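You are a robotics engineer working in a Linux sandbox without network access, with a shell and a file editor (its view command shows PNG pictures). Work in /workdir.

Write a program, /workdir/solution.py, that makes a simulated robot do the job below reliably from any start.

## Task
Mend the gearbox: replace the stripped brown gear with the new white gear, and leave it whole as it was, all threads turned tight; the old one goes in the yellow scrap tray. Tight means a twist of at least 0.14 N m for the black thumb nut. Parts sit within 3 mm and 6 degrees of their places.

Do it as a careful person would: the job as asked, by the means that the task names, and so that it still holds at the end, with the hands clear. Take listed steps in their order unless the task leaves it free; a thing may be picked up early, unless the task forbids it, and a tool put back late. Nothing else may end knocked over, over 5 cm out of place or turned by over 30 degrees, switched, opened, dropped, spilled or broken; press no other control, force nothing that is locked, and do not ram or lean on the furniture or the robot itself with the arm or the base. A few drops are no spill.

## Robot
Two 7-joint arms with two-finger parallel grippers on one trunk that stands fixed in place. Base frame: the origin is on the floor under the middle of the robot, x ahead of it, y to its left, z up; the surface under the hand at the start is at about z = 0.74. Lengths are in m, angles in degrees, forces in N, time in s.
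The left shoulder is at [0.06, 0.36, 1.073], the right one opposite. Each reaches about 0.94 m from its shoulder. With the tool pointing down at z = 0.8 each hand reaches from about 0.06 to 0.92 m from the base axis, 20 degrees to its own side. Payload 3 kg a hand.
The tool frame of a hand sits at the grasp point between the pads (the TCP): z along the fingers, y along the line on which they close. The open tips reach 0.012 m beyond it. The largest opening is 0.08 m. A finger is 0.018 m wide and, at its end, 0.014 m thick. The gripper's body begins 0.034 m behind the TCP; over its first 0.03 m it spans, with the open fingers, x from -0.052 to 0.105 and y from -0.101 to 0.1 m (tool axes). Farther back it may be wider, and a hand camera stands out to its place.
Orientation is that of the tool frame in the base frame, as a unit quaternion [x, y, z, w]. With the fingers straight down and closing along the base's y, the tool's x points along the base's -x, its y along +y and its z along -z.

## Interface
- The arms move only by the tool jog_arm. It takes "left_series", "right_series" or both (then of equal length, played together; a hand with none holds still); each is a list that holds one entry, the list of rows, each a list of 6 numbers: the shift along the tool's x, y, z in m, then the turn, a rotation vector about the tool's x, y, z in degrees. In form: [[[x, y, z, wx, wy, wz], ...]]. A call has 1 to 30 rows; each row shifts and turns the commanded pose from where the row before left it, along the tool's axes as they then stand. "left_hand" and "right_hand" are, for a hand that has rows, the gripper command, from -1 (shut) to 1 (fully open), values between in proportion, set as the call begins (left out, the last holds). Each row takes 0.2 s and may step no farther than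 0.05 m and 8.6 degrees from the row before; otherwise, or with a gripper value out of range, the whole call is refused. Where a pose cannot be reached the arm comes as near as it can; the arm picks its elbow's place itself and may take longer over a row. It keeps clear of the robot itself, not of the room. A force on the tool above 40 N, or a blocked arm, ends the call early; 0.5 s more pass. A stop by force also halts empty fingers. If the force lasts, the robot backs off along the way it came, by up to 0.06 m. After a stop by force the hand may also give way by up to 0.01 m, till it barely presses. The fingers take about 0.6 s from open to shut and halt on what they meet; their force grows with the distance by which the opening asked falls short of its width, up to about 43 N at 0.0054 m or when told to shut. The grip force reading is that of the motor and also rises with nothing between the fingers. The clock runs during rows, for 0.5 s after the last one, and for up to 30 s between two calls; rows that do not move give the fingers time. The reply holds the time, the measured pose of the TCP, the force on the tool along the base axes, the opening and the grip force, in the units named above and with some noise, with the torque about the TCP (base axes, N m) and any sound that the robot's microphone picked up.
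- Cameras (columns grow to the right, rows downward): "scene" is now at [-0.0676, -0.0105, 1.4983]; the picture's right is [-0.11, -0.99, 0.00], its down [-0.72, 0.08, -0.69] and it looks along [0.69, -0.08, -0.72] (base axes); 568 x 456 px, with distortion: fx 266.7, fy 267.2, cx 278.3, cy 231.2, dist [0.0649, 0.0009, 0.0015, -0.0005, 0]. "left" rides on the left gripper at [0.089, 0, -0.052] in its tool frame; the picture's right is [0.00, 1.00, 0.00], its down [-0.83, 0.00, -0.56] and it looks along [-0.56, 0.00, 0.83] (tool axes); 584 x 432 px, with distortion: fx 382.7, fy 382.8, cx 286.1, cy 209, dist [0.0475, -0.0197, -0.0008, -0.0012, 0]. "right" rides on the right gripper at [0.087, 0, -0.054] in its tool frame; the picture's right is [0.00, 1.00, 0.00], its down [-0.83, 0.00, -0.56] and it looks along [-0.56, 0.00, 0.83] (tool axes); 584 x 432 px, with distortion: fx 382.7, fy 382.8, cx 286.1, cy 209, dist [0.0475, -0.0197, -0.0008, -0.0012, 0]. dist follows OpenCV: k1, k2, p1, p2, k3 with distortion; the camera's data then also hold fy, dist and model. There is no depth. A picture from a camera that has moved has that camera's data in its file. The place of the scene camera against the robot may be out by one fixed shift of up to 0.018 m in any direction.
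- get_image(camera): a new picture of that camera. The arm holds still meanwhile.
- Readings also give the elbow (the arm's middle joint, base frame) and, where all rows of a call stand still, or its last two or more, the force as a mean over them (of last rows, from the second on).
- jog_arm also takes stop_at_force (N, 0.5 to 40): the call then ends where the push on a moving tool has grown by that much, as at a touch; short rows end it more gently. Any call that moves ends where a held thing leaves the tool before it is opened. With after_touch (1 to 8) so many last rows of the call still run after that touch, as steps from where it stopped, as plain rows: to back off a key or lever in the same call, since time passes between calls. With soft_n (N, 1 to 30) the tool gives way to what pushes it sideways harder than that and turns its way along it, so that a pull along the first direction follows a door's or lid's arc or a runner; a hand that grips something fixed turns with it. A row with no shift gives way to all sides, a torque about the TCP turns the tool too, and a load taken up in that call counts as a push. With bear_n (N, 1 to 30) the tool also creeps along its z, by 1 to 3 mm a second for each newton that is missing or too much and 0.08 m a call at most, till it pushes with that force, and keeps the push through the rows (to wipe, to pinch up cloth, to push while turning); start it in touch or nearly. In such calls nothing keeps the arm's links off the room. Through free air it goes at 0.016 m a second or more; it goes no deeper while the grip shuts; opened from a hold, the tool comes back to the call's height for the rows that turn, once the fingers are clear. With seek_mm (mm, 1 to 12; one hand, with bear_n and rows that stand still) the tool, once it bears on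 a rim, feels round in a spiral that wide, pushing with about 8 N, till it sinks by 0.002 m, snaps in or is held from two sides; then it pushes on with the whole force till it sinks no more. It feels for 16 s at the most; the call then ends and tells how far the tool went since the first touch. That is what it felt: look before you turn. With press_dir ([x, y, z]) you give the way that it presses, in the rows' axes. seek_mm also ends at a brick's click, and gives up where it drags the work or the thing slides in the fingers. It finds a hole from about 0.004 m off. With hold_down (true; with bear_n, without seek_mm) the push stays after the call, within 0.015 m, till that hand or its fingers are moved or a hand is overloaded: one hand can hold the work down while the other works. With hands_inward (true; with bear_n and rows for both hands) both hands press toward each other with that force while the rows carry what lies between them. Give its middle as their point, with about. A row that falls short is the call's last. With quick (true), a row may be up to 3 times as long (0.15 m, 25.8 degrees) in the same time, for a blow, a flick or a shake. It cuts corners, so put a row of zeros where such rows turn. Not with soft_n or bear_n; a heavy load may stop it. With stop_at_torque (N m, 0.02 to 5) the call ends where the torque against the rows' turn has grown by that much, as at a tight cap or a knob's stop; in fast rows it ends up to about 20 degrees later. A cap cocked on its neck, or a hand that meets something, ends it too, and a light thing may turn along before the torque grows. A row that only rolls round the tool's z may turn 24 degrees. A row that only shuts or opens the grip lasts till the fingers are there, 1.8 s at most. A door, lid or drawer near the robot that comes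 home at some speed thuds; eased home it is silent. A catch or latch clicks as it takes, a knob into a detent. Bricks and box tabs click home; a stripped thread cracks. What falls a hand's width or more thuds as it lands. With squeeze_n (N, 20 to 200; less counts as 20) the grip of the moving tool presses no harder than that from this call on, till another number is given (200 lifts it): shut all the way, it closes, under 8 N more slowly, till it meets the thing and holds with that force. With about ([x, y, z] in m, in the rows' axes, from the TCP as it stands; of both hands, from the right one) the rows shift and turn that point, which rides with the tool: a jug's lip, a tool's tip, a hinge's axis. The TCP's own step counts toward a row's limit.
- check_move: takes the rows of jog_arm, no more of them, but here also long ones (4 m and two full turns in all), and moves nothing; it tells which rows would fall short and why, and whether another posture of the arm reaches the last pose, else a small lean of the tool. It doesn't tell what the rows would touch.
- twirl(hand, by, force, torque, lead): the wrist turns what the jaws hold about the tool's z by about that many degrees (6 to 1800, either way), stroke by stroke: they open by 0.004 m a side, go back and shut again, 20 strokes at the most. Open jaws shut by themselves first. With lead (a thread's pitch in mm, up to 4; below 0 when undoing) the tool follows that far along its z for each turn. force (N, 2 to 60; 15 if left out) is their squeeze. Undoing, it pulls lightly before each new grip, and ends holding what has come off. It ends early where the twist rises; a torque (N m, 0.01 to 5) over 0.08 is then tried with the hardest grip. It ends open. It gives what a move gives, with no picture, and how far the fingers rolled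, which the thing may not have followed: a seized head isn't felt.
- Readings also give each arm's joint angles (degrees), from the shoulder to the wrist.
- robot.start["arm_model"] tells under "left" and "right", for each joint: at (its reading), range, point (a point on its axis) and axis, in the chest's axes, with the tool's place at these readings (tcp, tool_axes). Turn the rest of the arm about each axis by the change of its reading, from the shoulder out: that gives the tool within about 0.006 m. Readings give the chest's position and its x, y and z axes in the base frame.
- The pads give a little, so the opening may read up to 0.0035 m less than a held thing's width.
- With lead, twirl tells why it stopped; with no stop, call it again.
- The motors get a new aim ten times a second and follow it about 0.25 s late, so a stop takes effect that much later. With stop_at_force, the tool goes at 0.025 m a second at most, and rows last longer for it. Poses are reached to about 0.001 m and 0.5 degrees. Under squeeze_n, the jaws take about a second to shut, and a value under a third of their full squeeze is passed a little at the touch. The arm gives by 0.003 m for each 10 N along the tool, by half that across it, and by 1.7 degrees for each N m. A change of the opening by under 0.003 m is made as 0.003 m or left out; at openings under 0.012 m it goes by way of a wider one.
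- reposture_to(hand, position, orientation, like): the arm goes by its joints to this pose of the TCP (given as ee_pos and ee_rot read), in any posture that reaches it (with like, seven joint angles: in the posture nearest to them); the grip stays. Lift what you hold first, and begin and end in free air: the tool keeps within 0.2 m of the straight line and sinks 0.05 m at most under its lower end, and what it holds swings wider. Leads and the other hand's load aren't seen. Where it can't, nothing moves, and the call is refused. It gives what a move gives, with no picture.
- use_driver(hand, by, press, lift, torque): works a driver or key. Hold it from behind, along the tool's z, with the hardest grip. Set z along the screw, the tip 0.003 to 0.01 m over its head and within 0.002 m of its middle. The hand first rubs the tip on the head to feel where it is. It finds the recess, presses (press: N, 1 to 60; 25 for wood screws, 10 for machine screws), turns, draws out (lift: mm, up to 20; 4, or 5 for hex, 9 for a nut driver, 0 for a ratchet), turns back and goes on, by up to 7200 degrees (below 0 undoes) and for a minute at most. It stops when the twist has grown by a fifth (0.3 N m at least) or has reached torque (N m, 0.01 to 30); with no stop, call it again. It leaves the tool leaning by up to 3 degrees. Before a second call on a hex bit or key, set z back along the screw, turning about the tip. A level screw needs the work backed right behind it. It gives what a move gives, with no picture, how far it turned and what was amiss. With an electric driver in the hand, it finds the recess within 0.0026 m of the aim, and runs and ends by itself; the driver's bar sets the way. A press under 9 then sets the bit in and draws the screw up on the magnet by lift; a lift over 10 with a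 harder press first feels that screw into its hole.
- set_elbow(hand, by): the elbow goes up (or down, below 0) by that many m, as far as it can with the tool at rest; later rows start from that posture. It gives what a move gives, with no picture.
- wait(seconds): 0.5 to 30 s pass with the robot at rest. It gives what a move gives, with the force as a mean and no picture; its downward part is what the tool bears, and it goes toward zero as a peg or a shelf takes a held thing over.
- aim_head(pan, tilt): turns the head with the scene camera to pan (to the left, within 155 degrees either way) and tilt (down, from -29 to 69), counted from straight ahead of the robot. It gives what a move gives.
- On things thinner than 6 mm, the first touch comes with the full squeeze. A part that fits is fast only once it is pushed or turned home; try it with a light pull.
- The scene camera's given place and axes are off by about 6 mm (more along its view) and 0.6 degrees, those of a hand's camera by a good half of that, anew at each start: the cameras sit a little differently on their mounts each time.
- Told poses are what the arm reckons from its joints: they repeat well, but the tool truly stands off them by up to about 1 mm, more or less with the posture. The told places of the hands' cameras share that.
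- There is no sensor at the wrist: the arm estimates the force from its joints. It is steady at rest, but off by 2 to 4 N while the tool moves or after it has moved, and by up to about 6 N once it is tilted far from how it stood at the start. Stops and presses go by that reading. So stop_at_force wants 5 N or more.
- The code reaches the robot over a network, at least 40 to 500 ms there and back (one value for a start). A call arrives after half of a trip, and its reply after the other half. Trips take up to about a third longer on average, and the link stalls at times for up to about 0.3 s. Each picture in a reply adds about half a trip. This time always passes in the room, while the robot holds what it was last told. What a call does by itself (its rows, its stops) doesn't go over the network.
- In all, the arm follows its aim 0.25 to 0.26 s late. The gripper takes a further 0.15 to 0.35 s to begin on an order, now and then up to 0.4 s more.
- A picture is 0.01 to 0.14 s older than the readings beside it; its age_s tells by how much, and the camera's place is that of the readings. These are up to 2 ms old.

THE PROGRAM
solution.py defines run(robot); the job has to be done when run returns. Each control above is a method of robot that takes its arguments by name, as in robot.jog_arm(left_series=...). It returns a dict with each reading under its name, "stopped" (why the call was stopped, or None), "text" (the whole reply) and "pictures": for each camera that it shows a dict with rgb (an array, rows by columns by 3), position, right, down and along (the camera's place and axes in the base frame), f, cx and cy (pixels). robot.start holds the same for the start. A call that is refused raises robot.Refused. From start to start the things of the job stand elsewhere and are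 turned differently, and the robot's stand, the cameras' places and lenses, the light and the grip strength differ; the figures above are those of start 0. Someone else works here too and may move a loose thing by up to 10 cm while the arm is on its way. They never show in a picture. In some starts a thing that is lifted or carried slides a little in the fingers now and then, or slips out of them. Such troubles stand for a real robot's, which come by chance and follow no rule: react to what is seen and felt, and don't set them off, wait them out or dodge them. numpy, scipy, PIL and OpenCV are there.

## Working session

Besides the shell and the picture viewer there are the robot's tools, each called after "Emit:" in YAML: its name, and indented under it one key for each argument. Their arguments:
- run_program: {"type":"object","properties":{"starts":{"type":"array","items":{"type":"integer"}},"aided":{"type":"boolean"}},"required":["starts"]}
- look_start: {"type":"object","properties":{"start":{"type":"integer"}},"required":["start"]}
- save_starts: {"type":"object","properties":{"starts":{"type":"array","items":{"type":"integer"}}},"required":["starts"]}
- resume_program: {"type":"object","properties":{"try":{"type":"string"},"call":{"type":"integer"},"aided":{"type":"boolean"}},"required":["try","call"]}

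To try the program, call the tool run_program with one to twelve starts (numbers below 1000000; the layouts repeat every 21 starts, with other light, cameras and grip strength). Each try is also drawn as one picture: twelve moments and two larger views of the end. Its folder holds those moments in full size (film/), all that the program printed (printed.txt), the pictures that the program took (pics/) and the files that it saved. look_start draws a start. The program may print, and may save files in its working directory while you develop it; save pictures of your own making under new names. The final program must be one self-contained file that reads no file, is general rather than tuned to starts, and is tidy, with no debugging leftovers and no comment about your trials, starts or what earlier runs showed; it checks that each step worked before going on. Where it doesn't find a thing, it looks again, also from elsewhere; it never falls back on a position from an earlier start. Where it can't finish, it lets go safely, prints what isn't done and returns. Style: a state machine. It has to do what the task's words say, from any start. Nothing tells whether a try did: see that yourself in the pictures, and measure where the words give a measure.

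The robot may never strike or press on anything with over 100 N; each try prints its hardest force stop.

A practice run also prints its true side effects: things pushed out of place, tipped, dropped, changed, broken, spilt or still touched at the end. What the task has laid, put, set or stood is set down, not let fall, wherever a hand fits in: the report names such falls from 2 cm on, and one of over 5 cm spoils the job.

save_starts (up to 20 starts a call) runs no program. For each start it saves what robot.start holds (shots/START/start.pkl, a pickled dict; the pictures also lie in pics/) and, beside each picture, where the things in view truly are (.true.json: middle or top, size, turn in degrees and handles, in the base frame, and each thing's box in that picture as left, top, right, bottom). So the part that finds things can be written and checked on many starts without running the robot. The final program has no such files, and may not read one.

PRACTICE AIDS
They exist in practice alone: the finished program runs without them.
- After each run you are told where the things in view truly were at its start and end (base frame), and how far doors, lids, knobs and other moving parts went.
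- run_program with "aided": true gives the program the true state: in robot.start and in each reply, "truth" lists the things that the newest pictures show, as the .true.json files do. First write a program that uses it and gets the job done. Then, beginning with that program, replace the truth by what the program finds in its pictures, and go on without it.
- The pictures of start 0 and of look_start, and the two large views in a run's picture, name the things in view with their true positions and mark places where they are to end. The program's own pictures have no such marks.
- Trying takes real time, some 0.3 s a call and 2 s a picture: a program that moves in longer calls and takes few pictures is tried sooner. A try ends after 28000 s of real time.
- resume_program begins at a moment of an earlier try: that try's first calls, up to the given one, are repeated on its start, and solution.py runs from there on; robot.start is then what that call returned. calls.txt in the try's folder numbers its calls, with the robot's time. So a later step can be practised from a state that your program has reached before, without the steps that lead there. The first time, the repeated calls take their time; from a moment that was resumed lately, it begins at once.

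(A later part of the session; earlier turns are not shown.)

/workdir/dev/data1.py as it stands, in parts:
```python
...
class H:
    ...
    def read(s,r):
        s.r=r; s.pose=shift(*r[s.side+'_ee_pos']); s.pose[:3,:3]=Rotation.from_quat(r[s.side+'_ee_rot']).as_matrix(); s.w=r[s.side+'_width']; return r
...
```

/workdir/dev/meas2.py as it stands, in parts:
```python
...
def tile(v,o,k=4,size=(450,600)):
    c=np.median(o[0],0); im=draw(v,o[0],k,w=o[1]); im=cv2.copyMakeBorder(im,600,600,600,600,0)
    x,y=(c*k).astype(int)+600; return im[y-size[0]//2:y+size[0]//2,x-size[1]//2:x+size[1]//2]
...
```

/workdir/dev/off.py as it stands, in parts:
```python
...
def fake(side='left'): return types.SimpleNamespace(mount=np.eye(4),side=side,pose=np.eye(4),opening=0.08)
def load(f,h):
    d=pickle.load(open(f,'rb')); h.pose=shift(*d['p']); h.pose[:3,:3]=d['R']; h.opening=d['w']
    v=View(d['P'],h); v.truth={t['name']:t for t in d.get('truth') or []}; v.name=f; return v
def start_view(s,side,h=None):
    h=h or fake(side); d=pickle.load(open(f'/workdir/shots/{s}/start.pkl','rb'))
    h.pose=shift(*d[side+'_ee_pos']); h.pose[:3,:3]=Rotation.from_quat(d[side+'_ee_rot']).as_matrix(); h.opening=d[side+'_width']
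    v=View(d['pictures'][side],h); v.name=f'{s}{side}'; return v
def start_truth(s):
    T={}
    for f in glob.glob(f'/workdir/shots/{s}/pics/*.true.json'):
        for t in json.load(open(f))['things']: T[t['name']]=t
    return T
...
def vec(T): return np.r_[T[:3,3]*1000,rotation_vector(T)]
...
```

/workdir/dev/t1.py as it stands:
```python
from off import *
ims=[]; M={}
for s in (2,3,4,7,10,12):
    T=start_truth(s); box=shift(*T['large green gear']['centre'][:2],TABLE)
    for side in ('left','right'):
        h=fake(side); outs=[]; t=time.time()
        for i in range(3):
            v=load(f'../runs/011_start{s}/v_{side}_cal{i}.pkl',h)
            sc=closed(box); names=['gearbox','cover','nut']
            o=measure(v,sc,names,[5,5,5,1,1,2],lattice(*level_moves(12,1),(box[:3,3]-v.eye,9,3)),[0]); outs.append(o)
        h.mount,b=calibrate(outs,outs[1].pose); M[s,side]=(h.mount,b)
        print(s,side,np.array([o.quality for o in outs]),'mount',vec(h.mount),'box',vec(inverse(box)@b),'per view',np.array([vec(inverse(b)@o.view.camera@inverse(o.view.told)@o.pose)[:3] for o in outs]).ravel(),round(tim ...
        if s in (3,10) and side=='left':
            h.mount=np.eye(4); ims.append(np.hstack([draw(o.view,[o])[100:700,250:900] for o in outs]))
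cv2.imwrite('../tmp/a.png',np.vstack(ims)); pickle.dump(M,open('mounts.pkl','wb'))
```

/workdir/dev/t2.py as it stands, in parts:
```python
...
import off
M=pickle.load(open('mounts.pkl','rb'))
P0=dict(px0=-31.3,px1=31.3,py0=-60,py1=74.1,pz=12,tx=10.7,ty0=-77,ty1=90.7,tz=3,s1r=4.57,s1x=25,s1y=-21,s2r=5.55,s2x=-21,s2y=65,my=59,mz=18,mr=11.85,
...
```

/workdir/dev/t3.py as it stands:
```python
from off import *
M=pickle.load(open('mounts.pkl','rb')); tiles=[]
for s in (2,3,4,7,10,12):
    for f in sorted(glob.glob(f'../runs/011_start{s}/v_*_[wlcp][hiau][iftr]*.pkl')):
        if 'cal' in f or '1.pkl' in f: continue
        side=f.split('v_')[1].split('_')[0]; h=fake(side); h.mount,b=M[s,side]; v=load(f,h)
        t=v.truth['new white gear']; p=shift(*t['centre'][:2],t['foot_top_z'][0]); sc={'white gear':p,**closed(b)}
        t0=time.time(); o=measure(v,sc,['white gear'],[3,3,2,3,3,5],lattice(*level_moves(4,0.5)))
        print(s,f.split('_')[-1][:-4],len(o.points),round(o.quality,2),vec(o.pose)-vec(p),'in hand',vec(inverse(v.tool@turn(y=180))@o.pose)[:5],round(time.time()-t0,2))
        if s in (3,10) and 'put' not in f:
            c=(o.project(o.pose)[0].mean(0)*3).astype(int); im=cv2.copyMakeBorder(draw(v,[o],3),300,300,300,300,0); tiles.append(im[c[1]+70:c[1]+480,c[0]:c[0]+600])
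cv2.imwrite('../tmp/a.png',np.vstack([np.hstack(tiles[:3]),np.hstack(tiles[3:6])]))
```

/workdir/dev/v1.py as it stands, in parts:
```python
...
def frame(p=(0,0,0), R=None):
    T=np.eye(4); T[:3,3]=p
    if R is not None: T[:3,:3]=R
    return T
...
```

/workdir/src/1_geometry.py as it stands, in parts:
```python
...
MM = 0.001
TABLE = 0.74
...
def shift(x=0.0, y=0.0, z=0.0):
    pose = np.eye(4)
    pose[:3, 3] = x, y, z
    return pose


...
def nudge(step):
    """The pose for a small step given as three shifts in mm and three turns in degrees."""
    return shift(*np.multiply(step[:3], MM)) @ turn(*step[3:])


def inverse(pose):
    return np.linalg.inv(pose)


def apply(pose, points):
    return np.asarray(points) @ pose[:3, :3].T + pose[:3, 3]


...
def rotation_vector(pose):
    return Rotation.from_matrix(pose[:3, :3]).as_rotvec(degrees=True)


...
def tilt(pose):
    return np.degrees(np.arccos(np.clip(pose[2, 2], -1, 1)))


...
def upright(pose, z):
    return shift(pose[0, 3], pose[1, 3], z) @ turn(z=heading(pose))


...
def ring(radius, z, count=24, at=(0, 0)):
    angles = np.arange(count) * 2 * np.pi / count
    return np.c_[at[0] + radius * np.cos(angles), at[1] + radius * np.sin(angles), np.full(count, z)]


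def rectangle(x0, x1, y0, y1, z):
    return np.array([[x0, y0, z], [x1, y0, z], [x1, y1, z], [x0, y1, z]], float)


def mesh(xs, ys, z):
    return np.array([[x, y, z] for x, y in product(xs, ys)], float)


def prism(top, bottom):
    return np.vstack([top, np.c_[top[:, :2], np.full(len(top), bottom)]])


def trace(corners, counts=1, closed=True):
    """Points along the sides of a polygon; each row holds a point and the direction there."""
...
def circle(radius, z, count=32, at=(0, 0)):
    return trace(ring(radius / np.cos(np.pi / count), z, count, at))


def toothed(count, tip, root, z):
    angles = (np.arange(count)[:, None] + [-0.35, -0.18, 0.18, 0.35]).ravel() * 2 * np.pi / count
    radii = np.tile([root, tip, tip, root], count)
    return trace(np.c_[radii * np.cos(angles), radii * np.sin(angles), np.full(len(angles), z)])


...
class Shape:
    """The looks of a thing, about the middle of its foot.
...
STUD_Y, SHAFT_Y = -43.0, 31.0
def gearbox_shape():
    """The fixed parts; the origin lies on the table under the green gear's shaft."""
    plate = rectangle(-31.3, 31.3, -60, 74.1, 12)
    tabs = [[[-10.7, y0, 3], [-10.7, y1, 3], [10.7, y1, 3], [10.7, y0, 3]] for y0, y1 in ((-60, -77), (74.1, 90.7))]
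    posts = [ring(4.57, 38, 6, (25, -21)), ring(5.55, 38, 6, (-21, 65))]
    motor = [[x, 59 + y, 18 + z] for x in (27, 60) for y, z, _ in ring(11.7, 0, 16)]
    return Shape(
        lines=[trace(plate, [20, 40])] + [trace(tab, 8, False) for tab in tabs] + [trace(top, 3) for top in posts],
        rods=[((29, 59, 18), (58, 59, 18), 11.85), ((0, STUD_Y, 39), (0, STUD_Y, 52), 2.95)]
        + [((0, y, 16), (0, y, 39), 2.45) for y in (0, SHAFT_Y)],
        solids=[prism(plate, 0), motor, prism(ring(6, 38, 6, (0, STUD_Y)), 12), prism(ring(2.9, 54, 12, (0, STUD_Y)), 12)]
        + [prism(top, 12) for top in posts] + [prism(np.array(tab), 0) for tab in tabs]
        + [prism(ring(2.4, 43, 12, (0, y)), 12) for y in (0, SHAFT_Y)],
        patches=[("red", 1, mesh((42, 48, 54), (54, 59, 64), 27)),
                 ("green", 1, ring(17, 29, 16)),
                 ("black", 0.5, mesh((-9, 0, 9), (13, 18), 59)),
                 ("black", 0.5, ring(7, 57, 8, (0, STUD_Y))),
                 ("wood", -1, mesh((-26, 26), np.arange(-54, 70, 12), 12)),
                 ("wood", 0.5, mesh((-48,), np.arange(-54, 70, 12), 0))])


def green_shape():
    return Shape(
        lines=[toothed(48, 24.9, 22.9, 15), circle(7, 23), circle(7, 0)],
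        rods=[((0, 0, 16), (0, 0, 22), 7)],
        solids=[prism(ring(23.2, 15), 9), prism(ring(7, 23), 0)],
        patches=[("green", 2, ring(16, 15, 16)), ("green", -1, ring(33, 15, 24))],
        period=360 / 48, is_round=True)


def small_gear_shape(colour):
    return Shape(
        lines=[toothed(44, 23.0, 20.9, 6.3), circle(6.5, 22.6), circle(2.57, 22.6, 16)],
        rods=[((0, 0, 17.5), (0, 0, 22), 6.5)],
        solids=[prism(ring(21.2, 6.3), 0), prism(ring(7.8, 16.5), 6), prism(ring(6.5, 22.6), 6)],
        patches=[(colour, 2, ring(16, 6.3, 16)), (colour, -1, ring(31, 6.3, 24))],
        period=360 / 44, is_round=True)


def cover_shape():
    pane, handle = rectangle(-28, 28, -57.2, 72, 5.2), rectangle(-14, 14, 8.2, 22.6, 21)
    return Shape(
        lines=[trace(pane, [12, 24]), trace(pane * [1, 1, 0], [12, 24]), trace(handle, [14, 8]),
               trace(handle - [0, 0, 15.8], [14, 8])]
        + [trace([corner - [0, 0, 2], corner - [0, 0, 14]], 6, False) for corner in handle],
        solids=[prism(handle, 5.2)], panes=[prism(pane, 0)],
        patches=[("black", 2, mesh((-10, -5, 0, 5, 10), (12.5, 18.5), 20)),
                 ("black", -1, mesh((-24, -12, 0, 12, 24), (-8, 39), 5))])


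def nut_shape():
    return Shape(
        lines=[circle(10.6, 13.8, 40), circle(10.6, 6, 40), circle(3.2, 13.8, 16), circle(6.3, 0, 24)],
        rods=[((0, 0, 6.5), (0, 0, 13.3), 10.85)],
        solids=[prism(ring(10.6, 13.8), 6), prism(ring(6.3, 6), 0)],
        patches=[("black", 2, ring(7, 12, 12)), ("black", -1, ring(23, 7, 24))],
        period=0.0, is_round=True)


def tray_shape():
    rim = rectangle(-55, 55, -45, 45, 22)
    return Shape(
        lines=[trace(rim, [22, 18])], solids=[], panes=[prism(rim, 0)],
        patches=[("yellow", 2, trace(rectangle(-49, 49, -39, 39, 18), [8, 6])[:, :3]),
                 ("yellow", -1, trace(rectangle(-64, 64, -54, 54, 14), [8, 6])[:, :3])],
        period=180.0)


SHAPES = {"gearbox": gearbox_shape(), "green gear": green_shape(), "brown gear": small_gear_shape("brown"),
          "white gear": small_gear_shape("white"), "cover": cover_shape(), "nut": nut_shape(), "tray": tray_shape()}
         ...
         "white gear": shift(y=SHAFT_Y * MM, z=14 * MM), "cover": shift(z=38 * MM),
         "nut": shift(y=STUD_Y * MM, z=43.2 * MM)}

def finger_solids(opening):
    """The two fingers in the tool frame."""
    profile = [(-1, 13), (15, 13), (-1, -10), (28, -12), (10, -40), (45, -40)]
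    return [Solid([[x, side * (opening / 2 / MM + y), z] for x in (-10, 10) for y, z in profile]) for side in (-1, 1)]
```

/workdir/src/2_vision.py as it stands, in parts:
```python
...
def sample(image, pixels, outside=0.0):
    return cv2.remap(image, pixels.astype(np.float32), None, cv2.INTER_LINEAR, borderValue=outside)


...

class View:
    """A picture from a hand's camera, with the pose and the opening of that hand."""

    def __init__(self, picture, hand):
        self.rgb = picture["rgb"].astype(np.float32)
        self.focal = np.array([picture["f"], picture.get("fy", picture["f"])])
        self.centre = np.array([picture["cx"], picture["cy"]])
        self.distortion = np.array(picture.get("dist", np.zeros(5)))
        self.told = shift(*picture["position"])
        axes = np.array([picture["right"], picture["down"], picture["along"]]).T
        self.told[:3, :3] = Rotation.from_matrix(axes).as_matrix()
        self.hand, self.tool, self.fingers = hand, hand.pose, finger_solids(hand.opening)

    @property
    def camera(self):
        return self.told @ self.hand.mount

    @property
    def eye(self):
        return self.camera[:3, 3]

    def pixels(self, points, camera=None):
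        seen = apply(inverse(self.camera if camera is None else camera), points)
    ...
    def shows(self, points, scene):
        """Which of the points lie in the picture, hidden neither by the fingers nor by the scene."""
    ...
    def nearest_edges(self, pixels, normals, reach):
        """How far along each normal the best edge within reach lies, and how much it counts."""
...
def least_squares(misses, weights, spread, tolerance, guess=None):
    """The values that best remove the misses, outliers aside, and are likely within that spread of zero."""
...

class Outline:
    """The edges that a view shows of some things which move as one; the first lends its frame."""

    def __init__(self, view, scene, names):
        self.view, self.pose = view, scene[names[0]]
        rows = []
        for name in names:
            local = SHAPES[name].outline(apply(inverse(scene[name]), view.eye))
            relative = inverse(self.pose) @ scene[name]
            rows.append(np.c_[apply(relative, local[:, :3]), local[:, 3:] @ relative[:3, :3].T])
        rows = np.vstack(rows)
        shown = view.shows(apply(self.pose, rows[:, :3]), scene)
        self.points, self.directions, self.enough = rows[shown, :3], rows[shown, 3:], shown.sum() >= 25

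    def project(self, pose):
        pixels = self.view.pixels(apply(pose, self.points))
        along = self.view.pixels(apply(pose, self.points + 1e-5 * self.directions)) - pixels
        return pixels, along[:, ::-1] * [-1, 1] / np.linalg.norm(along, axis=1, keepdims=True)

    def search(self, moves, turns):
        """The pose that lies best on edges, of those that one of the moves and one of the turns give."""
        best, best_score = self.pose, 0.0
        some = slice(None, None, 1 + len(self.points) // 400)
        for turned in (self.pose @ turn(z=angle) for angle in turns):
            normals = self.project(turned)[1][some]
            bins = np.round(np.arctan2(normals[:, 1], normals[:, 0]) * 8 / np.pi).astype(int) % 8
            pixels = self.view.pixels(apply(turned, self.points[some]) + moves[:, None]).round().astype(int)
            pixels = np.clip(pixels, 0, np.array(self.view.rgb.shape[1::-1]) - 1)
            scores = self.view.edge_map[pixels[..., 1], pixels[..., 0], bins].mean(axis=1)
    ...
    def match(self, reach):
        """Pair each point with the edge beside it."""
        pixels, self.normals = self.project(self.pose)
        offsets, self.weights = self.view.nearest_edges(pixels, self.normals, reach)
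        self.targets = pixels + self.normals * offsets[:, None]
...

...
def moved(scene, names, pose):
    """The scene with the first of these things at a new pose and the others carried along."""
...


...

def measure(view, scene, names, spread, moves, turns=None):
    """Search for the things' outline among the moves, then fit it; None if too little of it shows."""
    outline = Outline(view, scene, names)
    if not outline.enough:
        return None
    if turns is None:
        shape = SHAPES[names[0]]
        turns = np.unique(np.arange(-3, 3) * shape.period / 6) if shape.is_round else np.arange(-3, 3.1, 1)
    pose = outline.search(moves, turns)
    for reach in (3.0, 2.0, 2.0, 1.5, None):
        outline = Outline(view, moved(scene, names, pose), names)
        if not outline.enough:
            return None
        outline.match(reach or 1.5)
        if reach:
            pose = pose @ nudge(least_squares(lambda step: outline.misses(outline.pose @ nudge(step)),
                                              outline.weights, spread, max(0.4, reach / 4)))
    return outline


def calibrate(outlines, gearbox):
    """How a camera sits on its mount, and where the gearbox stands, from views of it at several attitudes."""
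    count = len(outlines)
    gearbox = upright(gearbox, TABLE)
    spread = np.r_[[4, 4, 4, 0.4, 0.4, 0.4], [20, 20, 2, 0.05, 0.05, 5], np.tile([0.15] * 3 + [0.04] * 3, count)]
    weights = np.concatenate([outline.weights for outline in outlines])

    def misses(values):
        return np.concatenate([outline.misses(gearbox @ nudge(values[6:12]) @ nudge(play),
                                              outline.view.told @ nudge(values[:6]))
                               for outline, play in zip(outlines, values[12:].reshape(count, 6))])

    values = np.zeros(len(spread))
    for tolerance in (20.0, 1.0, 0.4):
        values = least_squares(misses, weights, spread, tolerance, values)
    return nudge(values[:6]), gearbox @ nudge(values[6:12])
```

View /workdir/tmp/a.png

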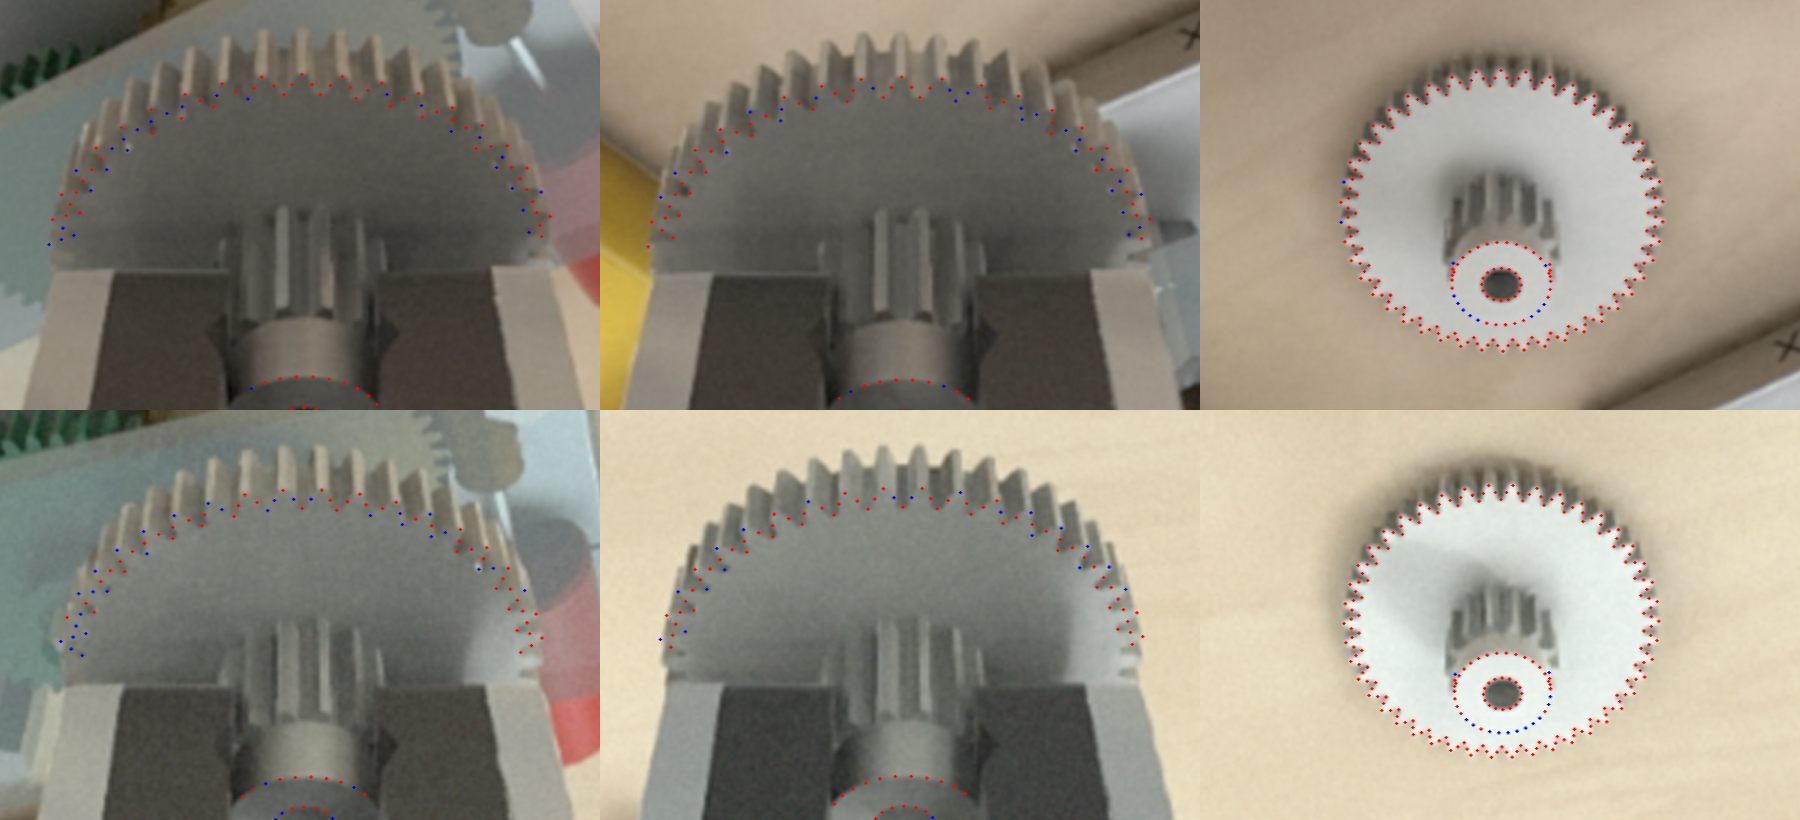

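```bash
cd /workdir/dev && cat > t4.py <<'E'
from off import *
M=pickle.load(open('mounts.pkl','rb')); tiles=[]
for s,side in ((10,'left'),(4,'right')):
    h=fake(side); h.mount,b=M[s,side]; v=load(f'../runs/011_start{s}/v_{side}_white0.pkl',h)
    # rectify onto the tool's plane x=+9 mm; columns: y from -45..45, rows: z from 20..-10
    Y,Z=np.meshgrid(np.arange(-45,45,1/16),np.arange(20,-8,-1/16))
    P=np.dstack([np.full_like(Y,9),Y,Z])*MM
    im=sample(v.rgb,v.pixels(apply(v.tool,P))); im=(255*(im.clip(0,255)/255)**0.6).astype(np.uint8)[...,::-1].copy()
    for y in range(-40,45,5): cv2.line(im,((y+45)*16,0),((y+45)*16,14),(0,0,255)); cv2.putText(im,str(y),((y+45)*16-12,30),0,0.5,(0,0,255))
    for z in range(-5,20,5): cv2.line(im,(700,(20-z)*16),(740,(20-z)*16),(0,0,255)); cv2.putText(im,str(z),(745,(20-z)*16+4),0,0.5,(0,0,255))
    tiles.append(im); print(h.opening)
cv2.imwrite('../tmp/a.png',np.vstack(tiles))
E
python3 t4.py
```

```text
0.0298
0.0304
```

View /workdir/tmp/a.png

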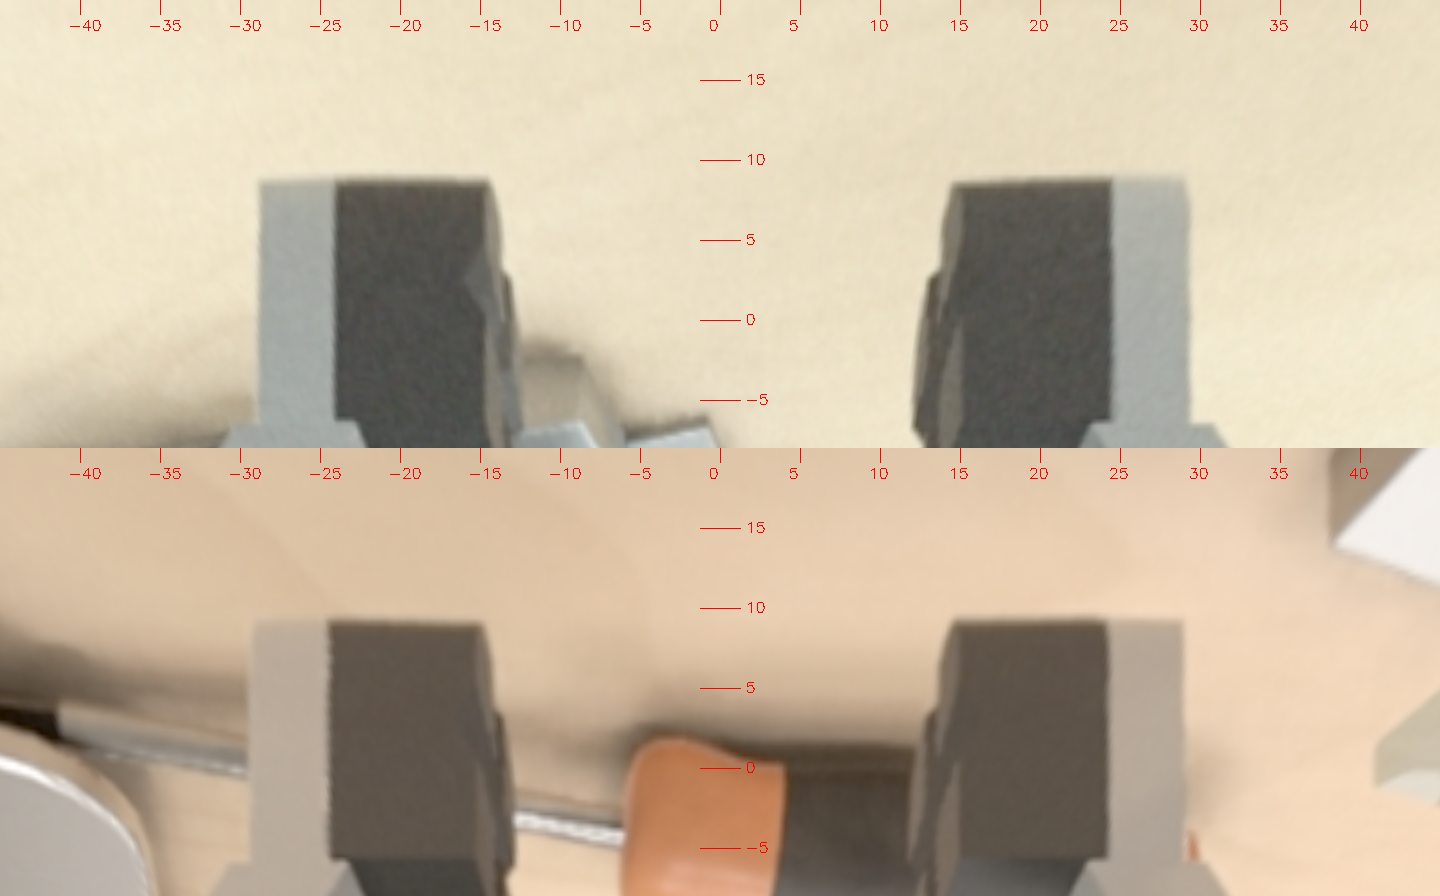

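```bash
cd /workdir/dev && cat > t5.py <<'E'
from off import *
M=pickle.load(open('mounts.pkl','rb')); rows=[]
for (s,side),(mount,b) in M.items():
    for f in sorted(glob.glob(f'../runs/011_start{s}/v_{side}_*.pkl')):
        if not any(k in f for k in ('white0','put0','cal1','lift0')): continue
        h=fake(side); h.mount=mount; v=load(f,h); w=h.opening/2/MM; out=[]
        for k in (-1,1):
            for P,d in [(np.array([[9,k*(w+9.3),z] for z in np.arange(-3,8)]),np.array([0,k,0])),(np.array([[9,k*(w+14.1),z] for z in np.arange(-3,8)]),np.array([0,k,0])),(np.array([[9,k*(w+y),9] for y in np.arange(1.5,8.1)]),np.array([0,0,1]))]:
                uv=v.pixels(apply(v.tool,P*MM)); n=v.pixels(apply(v.tool,(P+d)*MM))-uv; sc=np.linalg.norm(n,axis=1); 
                ok=(uv>6).all(1)&(uv<[578,426]).all(1)
                off,wt=v.nearest_edges(uv,n/sc[:,None],6); ok&=wt>.2
                out.append(np.median((off/sc)[ok]) if ok.sum()>2 else np.nan)
        out=np.array(out); r=[(out[0]+out[3])/2,(out[1]+out[4])/2,(out[2]+out[5])/2,(out[3]-out[0])/2,out[5]-out[2]]
        rows.append([h.opening*1000,*r]); print(s,side,f.split('_')[-1][:-4],np.array(rows[-1]))
rows=np.array(rows)
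for lo,hi in ((0,20),(20,50),(50,90)): print(lo,np.nanmean(rows[(rows[:,0]>lo)&(rows[:,0]<hi)],0),np.nanstd(rows[(rows[:,0]>lo)&(rows[:,0]<hi)],0))
E
python3 t5.py
```

```text
2 left cal1 [79.9  -0.19 -0.19 -0.32  0.25 -0.18]
2 left lift0 [12.2   0.12  0.23 -0.5   0.29  0.02]
2 left put0 [30.3   0.13  0.23 -0.11  0.23 -0.11]
2 left white0 [30.    0.02  0.11 -0.02  0.24 -0.12]
2 right cal1 [79.9  -0.29 -0.2   0.36  0.4  -0.15]
3 left cal1 [80.    0.11  0.18  0.62 -0.28  0.2 ]
3 left lift0 [12.1   0.22  0.22  0.34 -0.38 -0.08]
3 left put0 [30.    0.19  0.17  0.74 -0.37  0.16]
3 left white0 [30.4   0.15  0.22  0.71 -0.26  0.14]
3 right cal1 [80.    0.21  0.3   0.28 -0.24  0.66]
4 left cal1 [79.9   0.07  0.06  0.62  0.04 -0.16]
4 right cal1 [79.9  -0.18  0.    0.32 -0.45  0.4 ]
4 right lift0 [12.5  -0.05 -0.    0.41 -0.47  0.03]
4 right put0 [30.5  -0.07 -0.01  0.23 -0.25  0.15]
4 right white0 [30.4  -0.1  -0.06  0.26 -0.1   0.11]
7 left cal1 [80.   -0.09 -0.06 -0.65 -0.18 -0.17]
7 left lift0 [12.5  -0.02 -0.   -0.74  0.62  0.52]
7 left put0 [30.4  -0.01  0.14 -0.38  0.93 -0.23]
7 left white0 [29.9   0.03  0.21 -0.22  0.44 -0.16]
7 right cal1 [80.    0.06   nan  0.37  1.22 -0.02]
10 left cal1 [80.    0.09  0.04 -0.09  0.18 -0.33]
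10 left lift0 [12.5   0.1   0.07 -0.24  0.43 -0.08]
10 left put0 [30.4   0.14  0.08 -0.04  0.42 -0.01]
10 left white0 [29.8   0.15  0.1  -0.17  0.2  -0.03]
10 right cal1 [80.    0.09  0.16  0.72  0.75  0.  ]
12 left cal1 [80.    0.04  0.16 -0.29 -0.13 -0.22]
12 left lift0 [12.2   0.17  0.26 -0.38 -0.71  0.59]
12 left put0 [30.4   0.15  0.19 -0.34 -0.49 -0.09]
12 left white0 [30.1   0.11  0.15  0.41 -0.48 -0.08]
12 right cal1 [80.    0.17  0.45 -0.06 -0.43  0.49]
0 [12.33  0.09  0.13 -0.18 -0.04  0.17] [0.17 0.1  0.11 0.42 0.5  0.28]
20 [30.22  0.08  0.13  0.09  0.04 -0.03] [0.23 0.09 0.09 0.36 0.42 0.13]
50 [79.97  0.01  0.08  0.16  0.09  0.04] [0.05 0.15 0.19 0.41 0.48 0.3 ]
```

```bash
cd /workdir && python3 - <<'E'
s=open('src/2_vision.py').read()
a=s.index('class View:'); b=s.index('    @property\n    def camera')
s=s[:a]+'''def told_pose(picture):
    """Where the camera that took a picture is said to be."""
    pose = shift(*picture["position"])
    axes = np.array([picture["right"], picture["down"], picture["along"]]).T
    pose[:3, :3] = Rotation.from_matrix(axes).as_matrix()
    return pose


class View:
    """A picture from a hand's camera, with the pose and the opening of that hand."""

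    def __init__(self, picture, hand):
        self.rgb = picture["rgb"].astype(np.float32)
        self.focal = np.array([picture["f"], picture.get("fy", picture["f"])])
        self.centre = np.array([picture["cx"], picture["cy"]])
        self.distortion = np.array(picture.get("dist", np.zeros(5)))
        self.hand, self.told, self.opening = hand, told_pose(picture), hand.opening
        self.tool = self.told @ inverse(hand.camera_place)
        self.fingers = finger_solids(hand.opening)

'''+s[b:]
open('src/2_vision.py','w').write(s)
t=open('dev/off.py').read()
t=t.replace("""def load(f,h):
""","""def place(s,side):
    d=pickle.load(open(f'/workdir/shots/{s}/start.pkl','rb')); T=shift(*d[side+'_ee_pos']); T[:3,:3]=Rotation.from_quat(d[side+'_ee_rot']).as_matrix()
    return inverse(T)@told_pose(d['pictures'][side])
def load(f,h):
    if not hasattr(h,'camera_place'): h.camera_place=place(int(f.split('_start')[1].split('/')[0]),h.side)
""").replace("    v=View(d['pictures'][side],h)","    h.camera_place=place(s,side); v=View(d['pictures'][side],h)")
open('dev/off.py','w').write(t)
E
cd dev; python3 t5.py | tail -23; python3 -c "
from off import *
for s in range(4): print(vec(place(s,'left')),vec(place(s,'right')))"
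```

```text
4 left cal1 [79.9   0.04  0.04  0.59 -0.56 -0.17]
4 right cal1 [79.9  -0.35 -0.27 -0.12 -0.38  0.45]
4 right lift0 [12.5  -0.09 -0.09 -0.37 -0.49  0.03]
4 right put0 [30.5  -0.19 -0.17  0.01 -0.47  0.09]
4 right white0 [30.4  -0.14 -0.1   0.   -0.47  0.08]
7 left cal1 [80.   -0.08 -0.05 -0.34  0.44  0.5 ]
7 left lift0 [12.5   0.03  0.06 -0.96  0.6   0.07]
7 left put0 [30.4   0.03  0.17 -0.7   0.55 -0.19]
7 left white0 [29.9   0.01  0.17 -0.7   0.56 -0.19]
7 right cal1 [80.    0.1   0.17  0.67  0.76 -0.12]
10 left cal1 [80.    0.28  0.23  0.13  0.52 -0.15]
10 left lift0 [12.5   0.12  0.11 -0.17  0.54 -0.09]
10 left put0 [30.4   0.21  0.17  0.17  0.54 -0.11]
10 left white0 [29.8   0.2   0.18  0.15  0.55 -0.13]
10 right cal1 [80.    0.11  0.2   0.63  0.46  0.34]
12 left cal1 [80.    0.05  0.27  0.12 -0.57 -0.05]
12 left lift0 [12.2   0.17  0.27  0.02 -0.6   0.56]
12 left put0 [30.4   0.05  0.08  0.14 -0.58 -0.1 ]
12 left white0 [30.1   0.1   0.14  0.15 -0.59 -0.06]
12 right cal1 [80.   -0.07  0.17  0.02 -0.71  0.61]
0 [12.33  0.11  0.15 -0.32 -0.03  0.08] [0.17 0.12 0.14 0.48 0.48 0.22]
20 [30.22  0.07  0.13  0.   -0.02 -0.06] [0.23 0.14 0.13 0.51 0.46 0.11]
50 [79.97 -0.02  0.08  0.19 -0.01  0.25] [0.05 0.26 0.26 0.41 0.55 0.36]
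[ 88.5   -0.28 -52.4  -26.83 -26.76  87.  ] [ 86.1   -0.3  -53.5  -26.78 -26.75  87.02]
[ 86.8   -0.5  -53.9  -26.8  -26.76  87.14] [ 86.2   -0.37 -53.1  -26.82 -26.72  87.07]
[ 86.4    0.2  -54.4  -26.74 -26.76  87.18] [ 85.7    0.33 -53.4  -26.81 -26.78  87.07]
[ 86.9    0.   -54.   -26.84 -26.8   87.  ] [ 86.59  -0.9  -53.27 -26.84 -26.71  86.95]
```

```bash
cd /workdir/dev && cat > t6.py <<'E'
from off import *
A=[];B=[]
for s in (2,3,4,7,10,12):
    for f in sorted(glob.glob(f'../runs/011_start{s}/v_*_white0.pkl')):
        side=f.split('v_')[1].split('_')[0]; W=start_truth(s)['new white gear']['centre']
        for tag,z in (('white0',.834),('lift0',.829),('put0',.834)):
            h=fake(side); v=load(f.replace('white0',tag),h); g=np.array([W[0],W[1],z])
            A.append((h.pose[:3,3]-g)*1000); B.append((v.tool[:3,3]-g)*1000); print(s,tag,A[-1],B[-1],rotation_vector(inverse(h.pose)@v.tool),tilt(v.tool).round(2))
print(np.std(A,0),np.std(B,0),np.mean(B,0))
d=pickle.load(open(f,'rb')); print(d['P']['age_s'])
E
python3 t6.py; sed -n 20,26p ../runs/011_start2/calls.txt | cut -c1-250
```

```text
2 white0 [-0.2 -0.1 -0.1] [-0.21  0.03 -0.53] [-0.03  0.04 -0.12] 179.92
2 lift0 [-0.5  0.1 -0.7] [-0.39  0.22 -1.11] [ 0.03  0.07 -0.07] 179.71
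2 put0 [-0.6 -0.1 -0.2] [-0.74  0.04 -0.44] [ 0.    0.04 -0.08] 179.77
3 white0 [0.3 0.3 0.7] [0.43 0.3  0.79] [-0.03  0.01 -0.09] 179.97
3 lift0 [-0.1  0.2 -0.5] [ 0.18 -0.01 -0.7 ] [-0.05  0.06 -0.11] 179.6
3 put0 [-0.4  1.2  0.1] [-0.1   0.93 -0.09] [-0.03  0.07 -0.1 ] 179.7
4 white0 [-0.2 -0.1  0.8] [-0.43  0.21  0.63] [-0.02  0.05 -0.07] 179.79
4 lift0 [ 0.  -0.1  0.1] [-0.18 -0.15 -0.53] [ 0.    0.04 -0.03] 179.85
4 put0 [-0.7 -0.1 -0.5] [-1.12 -0.02 -0.41] [ 0.01  0.08 -0.11] 179.79
7 white0 [0.2 0.  0.2] [ 0.08 -0.09 -0.23] [-0.02 -0.05 -0.06] 179.86
7 lift0 [-0.4  0.3 -0.4] [-0.16  0.21 -0.59] [ 0.   -0.03 -0.02] 179.89
7 put0 [-0.7 -0.8  0. ] [-0.44 -0.52 -0.42] [-0.06  0.04 -0.02] 179.95
10 white0 [ 0.  -0.3 -0.5] [ 0.07 -0.68 -0.3 ] [ 0.01  0.07 -0.06] 179.87
10 lift0 [-1.  -0.6 -0.4] [-0.89 -0.73 -0.48] [ 0.03 -0.02 -0.08] 179.66
10 put0 [-1.1  0.2  0. ] [-0.9   0.02  0.01] [ 0.1   0.07 -0.01] 179.73
12 white0 [0.5 0.1 0.7] [0.49 0.22 0.48] [ 0.04 -0.05  0.04] 179.94
12 lift0 [-0.1  0.6 -0.2] [-0.13  0.49  0.2 ] [ 0.09 -0.02  0.05] 179.85
12 put0 [ 0.8 -0.1 -0.4] [0.51 0.08 0.32] [0.09 0.03 0.07] 179.89
[0.49 0.42 0.43] [0.47 0.38 0.49] [-0.22  0.03 -0.19]
0.025
20 36.6 s get_image
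21 39.0 s jog_arm
22 39.3 s get_image
23 42.0 s jog_arm
24 44.3 s jog_arm
25 46.4 s jog_arm
26 47.9 s jog_arm
```

```bash
cd /workdir && python3 - <<'E'
s=open('src/2_vision.py').read()
a=s.index('class Outline:'); b=s.index('    def project(self')
s=s[:a]+'''class Outline:
    """Edge points and their directions, in a frame with that pose, to be laid over a view."""

    def __init__(self, view, pose, rows):
        self.view, self.pose, self.points, self.directions = view, pose, rows[:, :3], rows[:, 3:]
        self.normals = self.targets = self.weights = None
        self.quality = 0.0

    @classmethod
    def of(cls, view, scene, names):
        """What shows of some things that move as one, in the frame of the first; None if too little."""
        pose, rows = scene[names[0]], []
        for name in names:
            local = SHAPES[name].outline(apply(inverse(scene[name]), view.eye))
            relative = inverse(pose) @ scene[name]
            rows.append(np.c_[apply(relative, local[:, :3]), local[:, 3:] @ relative[:3, :3].T])
        rows = np.vstack(rows)
        rows = rows[view.shows(apply(pose, rows[:, :3]), scene)]
        return cls(view, pose, rows) if len(rows) >= 25 else None

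'''+s[b:]
a=s.index('def measure(')
s=s[:a]+'''def measure(view, scene, names, spread, moves, turns=None):
    """Search for the things' outline among the moves and turns, then fit it; None if too little shows."""
    outline = Outline.of(view, scene, names)
    if outline is None:
        return None
    if turns is None:
        shape = SHAPES[names[0]]
        turns = np.unique(np.arange(-3, 3) * shape.period / 6) if shape.is_round else np.arange(-3, 3.1, 1)
    pose = outline.search(moves, turns)
    for reach in (3.0, 2.0, 2.0, 1.5):
        outline = Outline.of(view, moved(scene, names, pose), names)
        if outline is None:
            return None
        outline.match(reach)
        step = least_squares(lambda step: outline.misses(outline.pose @ nudge(step)),
                             outline.weights, spread, max(0.4, reach / 4))
        pose = outline.pose = pose @ nudge(step)
    outline.match(1.5)
    return outline


def calibrate(hand, outlines, gearbox):
    """Work out how the hand's camera sits on its mount; return where the gearbox stands for this hand.

    The outlines are those of the gearbox from several attitudes. Once they have given a first
    answer, the fingertips in the same views sharpen it.
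    """
    gearbox = upright(gearbox, TABLE)
    spread = np.r_[[4, 4, 4, 0.4, 0.4, 0.4], [20, 20, 3, 0.1, 0.1, 5], ([0.3] * 3 + [0.08] * 3) * len(outlines)]
    values, fingertips = np.zeros(len(spread)), []

    def misses(guess):
        mount, box = nudge(guess[:6]), gearbox @ nudge(guess[6:12])
        return np.concatenate(
            [seen.misses(box @ nudge(play), seen.view.told @ mount) for seen, play in zip(outlines, guess[12:].reshape(-1, 6))]
            + [tips.misses(tips.pose, tips.view.told @ mount) for tips in fingertips])

    for tolerance, reach in ((20.0, None), (1.0, None), (2.0, 7.0), (0.5, 3.0), (0.4, 1.5)):
        if reach:
            fingertips = [Outline(seen.view, seen.view.tool, finger_lines(seen.view.opening)) for seen in outlines]
            for tips in fingertips:
                tips.match(reach)
        weights = np.concatenate([outline.weights for outline in outlines + fingertips])
        values = least_squares(misses, weights, spread, tolerance, values)
        hand.mount = nudge(values[:6])
    return gearbox @ nudge(values[6:12])
'''
open('src/2_vision.py','w').write(s)

s=open('src/1_geometry.py').read()
s=s.replace('''def toothed(count, tip, root, z):
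    angles = (np.arange(count)[:, None] + [-0.35, -0.18, 0.18, 0.35]).ravel() * 2 * np.pi / count
    radii = np.tile([root, tip, tip, root], count)
    return trace(np.c_[radii * np.cos(angles), radii * np.sin(angles), np.full(len(angles), z)])
''','''def toothed(count, tip, root, z, bottom=None):
    """The rim of a gear's upper face; with bottom, also the tips of the teeth on its lower face."""
    angles = (np.arange(count)[:, None] + [-0.35, -0.18, 0.18, 0.35]).ravel() * 2 * np.pi / count
    radii = np.tile([root, tip, tip, root], count)
    rim = trace(np.c_[radii * np.cos(angles), radii * np.sin(angles), np.full(len(angles), z)])
    return rim if bottom is None else np.vstack([rim, rim[1::4] + [0, 0, bottom - z, 0, 0, 0]])
''')
s=s.replace("rectangle(-31.3, 31.3, -60, 74.1, 12)","rectangle(-31.4, 31.4, -60.1, 74.3, 11.7)")
s=s.replace("[[[-10.7, y0, 3], [-10.7, y1, 3], [10.7, y1, 3], [10.7, y0, 3]] for y0, y1 in ((-60, -77), (74.1, 90.7))]","[rectangle(-10.7, 10.7, y0, y1, 2.9)[[0, 3, 2, 1]] for y0, y1 in ((-60, -76.7), (74.3, 90.7))]")
s=s.replace("prism(np.array(tab), 0)","prism(tab, 0)")
s=s.replace("toothed(48, 24.9, 22.9, 15)","toothed(48, 24.9, 22.9, 15, 9)").replace("toothed(44, 23.0, 20.9, 6.3)","toothed(44, 23.0, 20.9, 6.3, 0)")
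a=s.index('def cover_shape'); b=s.index('def tray_shape')
s=s[:a]+'''def cover_shape():
    pane = rectangle(-28.1, 28.1, -57.1, 72, 5)
    top, base = rectangle(-14.3, 14.3, 8.8, 22.4, 20.5), rectangle(-14.5, 14.5, 8.8, 22.4, 5.9)
    return Shape(
        lines=[trace(pane, [12, 24]), trace(pane * [1, 1, 0], [12, 24]), trace(top, [10, 6]), trace(base, [14, 8])]
        + [trace([corner + [0, 0, 2], corner + [0, 0, 13]], 6, False) for corner in base],
        solids=[np.vstack([top, base])], panes=[prism(pane, 0)],
        patches=[("black", 2, mesh((-10, -5, 0, 5, 10), (12.5, 18.5), 20)),
                 ("black", -1, mesh((-24, -12, 0, 12, 24), (-8, 39), 5))])


def nut_shape():
    return Shape(
        lines=[circle(10.6, 13.3, 40), circle(10.75, 5.9, 40), circle(3.2, 14, 16), circle(6.4, 0, 24)],
        rods=[((0, 0, 6.5), (0, 0, 12.8), 10.8)],
        solids=[prism(ring(10.6, 13.3), 5.9), prism(ring(6.4, 6), 0)],
        patches=[("black", 2, ring(7, 12, 12)), ("black", -1, ring(23, 7, 24))],
        period=0.0, is_round=True)


'''+s[b:]
s=s.replace("shift(y=STUD_Y * MM, z=43.2 * MM)","shift(y=STUD_Y * MM, z=43 * MM)")
s=s.rstrip()+'''


def finger_lines(opening):
    """The sharp edges on the camera's side of the fingertips, in the tool frame."""
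    edges = [((9.35, -3), (9.35, 7)), ((14.2, -3), (14.2, 7)), ((1.5, 9.05), (8, 9.05))]
    rows = [trace([[9, side * (opening / 2 / MM + y), z] for y, z in edge], 8, False) for edge in edges for side in (-1, 1)]
    return np.vstack(rows) * [MM, MM, MM, 1, 1, 1]

'''
open('src/1_geometry.py','w').write(s)
t=open('dev/t1.py').read()
t=t.replace("h.mount,b=calibrate(outs,outs[1].pose)","b=calibrate(h,outs,outs[1].pose)")
open('dev/t1.py','w').write(t)
E
cd dev; python3 t1.py; python3 t3.py
```

```text
2 left [0.74 0.81 0.78] mount [ 3.36 -2.83  1.61  0.3  -0.    0.37] box [-0.14 -0.11 -0.02 -0.04  0.08  0.11] per view [-0.04  0.12 -0.19 -0.15 -0.12  0.2   0.13 -0.04 -0.04] 0.9
2 right [0.81 0.73 0.68] mount [-1.46 -2.14  3.8  -0.02 -0.02  0.21] box [ 0.6  -0.35  0.18  0.15  0.02 -0.  ] per view [-0.34  0.36  0.03 -0.17 -0.12 -0.11  0.49 -0.06 -0.03] 0.8
3 left [0.67 0.79 0.75] mount [ 0.3   3.85  1.51 -0.11 -0.09  0.27] box [-0.11 -0.49  0.58  0.03  0.09  0.09] per view [-0.31 -0.09  0.14 -0.04 -0.    0.    0.12  0.16 -0.09] 0.8
3 right [0.8  0.76 0.73] mount [2.89 0.05 1.17 0.28 0.05 0.13] box [-0.86  1.    1.35  0.11  0.01 -0.09] per view [ 0.58  0.17  0.04 -0.38  0.3   0.06 -0.16 -0.47 -0.1 ] 0.7
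4 left [0.75 0.77 0.76] mount [-3.66 -1.49 -1.24 -0.22  0.07  0.11] box [-0.12 -0.28  0.26 -0.06  0.1  -0.04] per view [ 0.05 -0.12 -0.06 -0.26  0.32  0.28 -0.03 -0.22 -0.22] 0.7
4 right [0.85 0.81 0.73] mount [-1.12  2.34 -2.26 -0.16 -0.15  0.14] box [-0.09  0.14  0.07  0.04  0.06  0.1 ] per view [ 0.2   0.18  0.09 -0.24  0.26 -0.11 -0.03 -0.41  0.03] 0.8
7 left [0.73 0.77 0.73] mount [ 2.12 -4.62 -1.53 -0.01  0.31 -0.24] box [-0.28  0.09  0.26  0.01  0.04  0.05] per view [-0.06  0.32  0.09 -0.28 -0.16  0.09  0.27 -0.13 -0.19] 0.7
7 right [0.81 0.74 0.74] mount [-0.03 -1.63  0.79  0.18  0.35  0.1 ] box [-0.45  0.08  0.35  0.07  0.07  0.02] per view [-0.25 -0.17 -0.15 -0.08 -0.09 -0.01  0.25  0.27  0.21] 0.7
10 left [0.75 0.83 0.72] mount [-2.42  2.95 -2.9  -0.12  0.48 -0.06] box [-0.38  0.29 -0.17  0.08  0.08  0.11] per view [-0.55  0.18 -0.15 -0.05 -0.22  0.14  0.47  0.13 -0.04] 0.7
10 right [0.81 0.73 0.78] mount [ 0.94 -2.87  3.08 -0.32  0.17  0.06] box [-0.72  0.54  0.25  0.07  0.08 -0.02] per view [-0.27 -0.3  -0.18  0.18 -0.05 -0.19  0.02  0.3   0.43] 0.7
12 left [0.77 0.8  0.76] mount [-0.91  0.44  0.47 -0.06  0.    0.05] box [-0.91 -1.2   1.43 -0.09  0.12 -0.19] per view [-0.01 -0.14  0.25 -0.05  0.14  0.03 -0.22 -0.04 -0.22] 0.7
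12 right [0.78 0.78 0.77] mount [ 3.67  3.8  -3.   -0.03 -0.33  0.29] box [-0.55 -0.3   0.3  -0.01  0.07 -0.02] per view [ 0.42  0.12  0.05 -0.02  0.08 -0.15 -0.49 -0.28  0.18] 0.8
2 carry0 139 0.76 [-0.38 -0.18 -0.   -0.33 -0.38 -4.97] in hand [ -0.18  -0.13 -23.97  -0.32  -0.3 ] 0.14
2 lift0 138 0.83 [-0.33  0.   -0.09 -0.7  -0.81  3.38] in hand [  0.05  -0.09 -23.98  -0.31  -0.77] 0.13
2 put0 258 0.87 [ 0.11  0.16 -0.22 -0.01  0.29 -4.69] in hand [  0.5    0.14 -93.78  -0.19   0.48] 0.14
2 white0 257 0.88 [ 0.06 -0.24 -0.34 -0.05  0.29 -4.8 ] in hand [  0.37  -0.04 -93.81  -0.02   0.26] 0.14
3 carry0 134 0.77 [ 0.41 -0.48  1.2  -0.14  0.59  1.34] in hand [ -0.31  -0.21 -23.29  -0.42   0.35] 0.12
3 lift0 134 0.72 [-0.18 -1.16  0.96 -0.62  0.52  0.95] in hand [ -0.25  -0.15 -23.33  -0.35   0.29] 0.12
3 put0 258 0.91 [ 0.13 -0.43  0.38  0.13  0.1   1.17] in hand [  0.68  -0.6  -93.53   0.4    0.18] 0.14
3 white0 259 0.89 [-0.46 -0.48  0.51  0.12  0.09  1.  ] in hand [ -0.34  -1.18 -94.29   0.07   0.12] 0.13
4 carry0 137 0.78 [-0.46  0.23  0.81 -0.4  -1.11 -1.86] in hand [ -0.55  -0.37 -23.48  -0.94  -0.71] 0.12
4 lift0 138 0.76 [-0.1   0.58 -0.17 -0.44 -1.51 -1.99] in hand [  0.05  -0.28 -23.65  -0.67  -1.58] 0.13
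4 put0 258 0.87 [-0.57  1.08  0.06 -0.04  0.09 -1.97] in hand [  1.3   -0.14 -93.53   0.12   0.25] 0.14
4 white0 258 0.85 [-0.39 -0.02  0.03 -0.11  0.11 -2.02] in hand [ -0.29  -0.01 -94.6    0.02   0.3 ] 0.14
7 carry0 138 0.7 [-0.55 -0.08  0.42  0.36 -0.26 -3.59] in hand [ -0.19   0.08 -23.12   0.31  -0.14] 0.12
7 lift0 138 0.67 [ 0.37  0.1   0.16 -0.09 -1.41 -3.6 ] in hand [  0.53   0.06 -23.25   0.09  -1.38] 0.12
7 put0 258 0.87 [-0.07  0.71  0.22  0.05  0.12 -3.47] in hand [  0.27   0.44 -93.36   0.07   0.1 ] 0.14
7 white0 258 0.87 [-0.14 -0.14  0.01  0.09  0.17 -3.3 ] in hand [ -0.05  -0.32 -93.76  -0.07   0.12] 0.14
10 carry0 138 0.7 [-0.07  0.08 -0.12  0.24  0.05 -3.47] in hand [ -0.91   0.01 -23.71   0.17   0.15] 0.14
10 lift0 138 0.78 [-0.38 -0.39 -0.27  0.44 -0.54 -4.03] in hand [ -0.61   0.05 -23.8    0.2   -0.35] 0.13
10 put0 258 0.87 [-0.15  0.04 -0.04  0.18  0.25 -4.02] in hand [  0.27   0.3  -94.05   0.22   0.54] 0.14
10 white0 258 0.89 [-0.43 -0.16 -0.3   0.15  0.21 -3.48] in hand [ -0.72   0.54 -94.     0.23   0.28] 0.14
12 carry0 129 0.73 [-1.37 -1.44  1.81 -0.19 -0.03 -0.17] in hand [ -0.02  -0.11 -21.46  -0.13   0.05] 0.13
12 lift0 128 0.7 [-0.72 -0.7   1.64 -0.25 -0.68  0.06] in hand [  0.39  -0.05 -21.56  -0.07  -0.59] 0.12
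12 put0 258 0.9 [-0.71 -1.33  1.4  -0.1   0.32  0.47] in hand [ -1.21  -0.6  -92.92  -0.06   0.37] 0.14
12 white0 258 0.88 [-0.26 -1.03  1.25 -0.18  0.29  0.48] in hand [ -0.48  -1.34 -93.23  -0.17   0.31] 0.14
```

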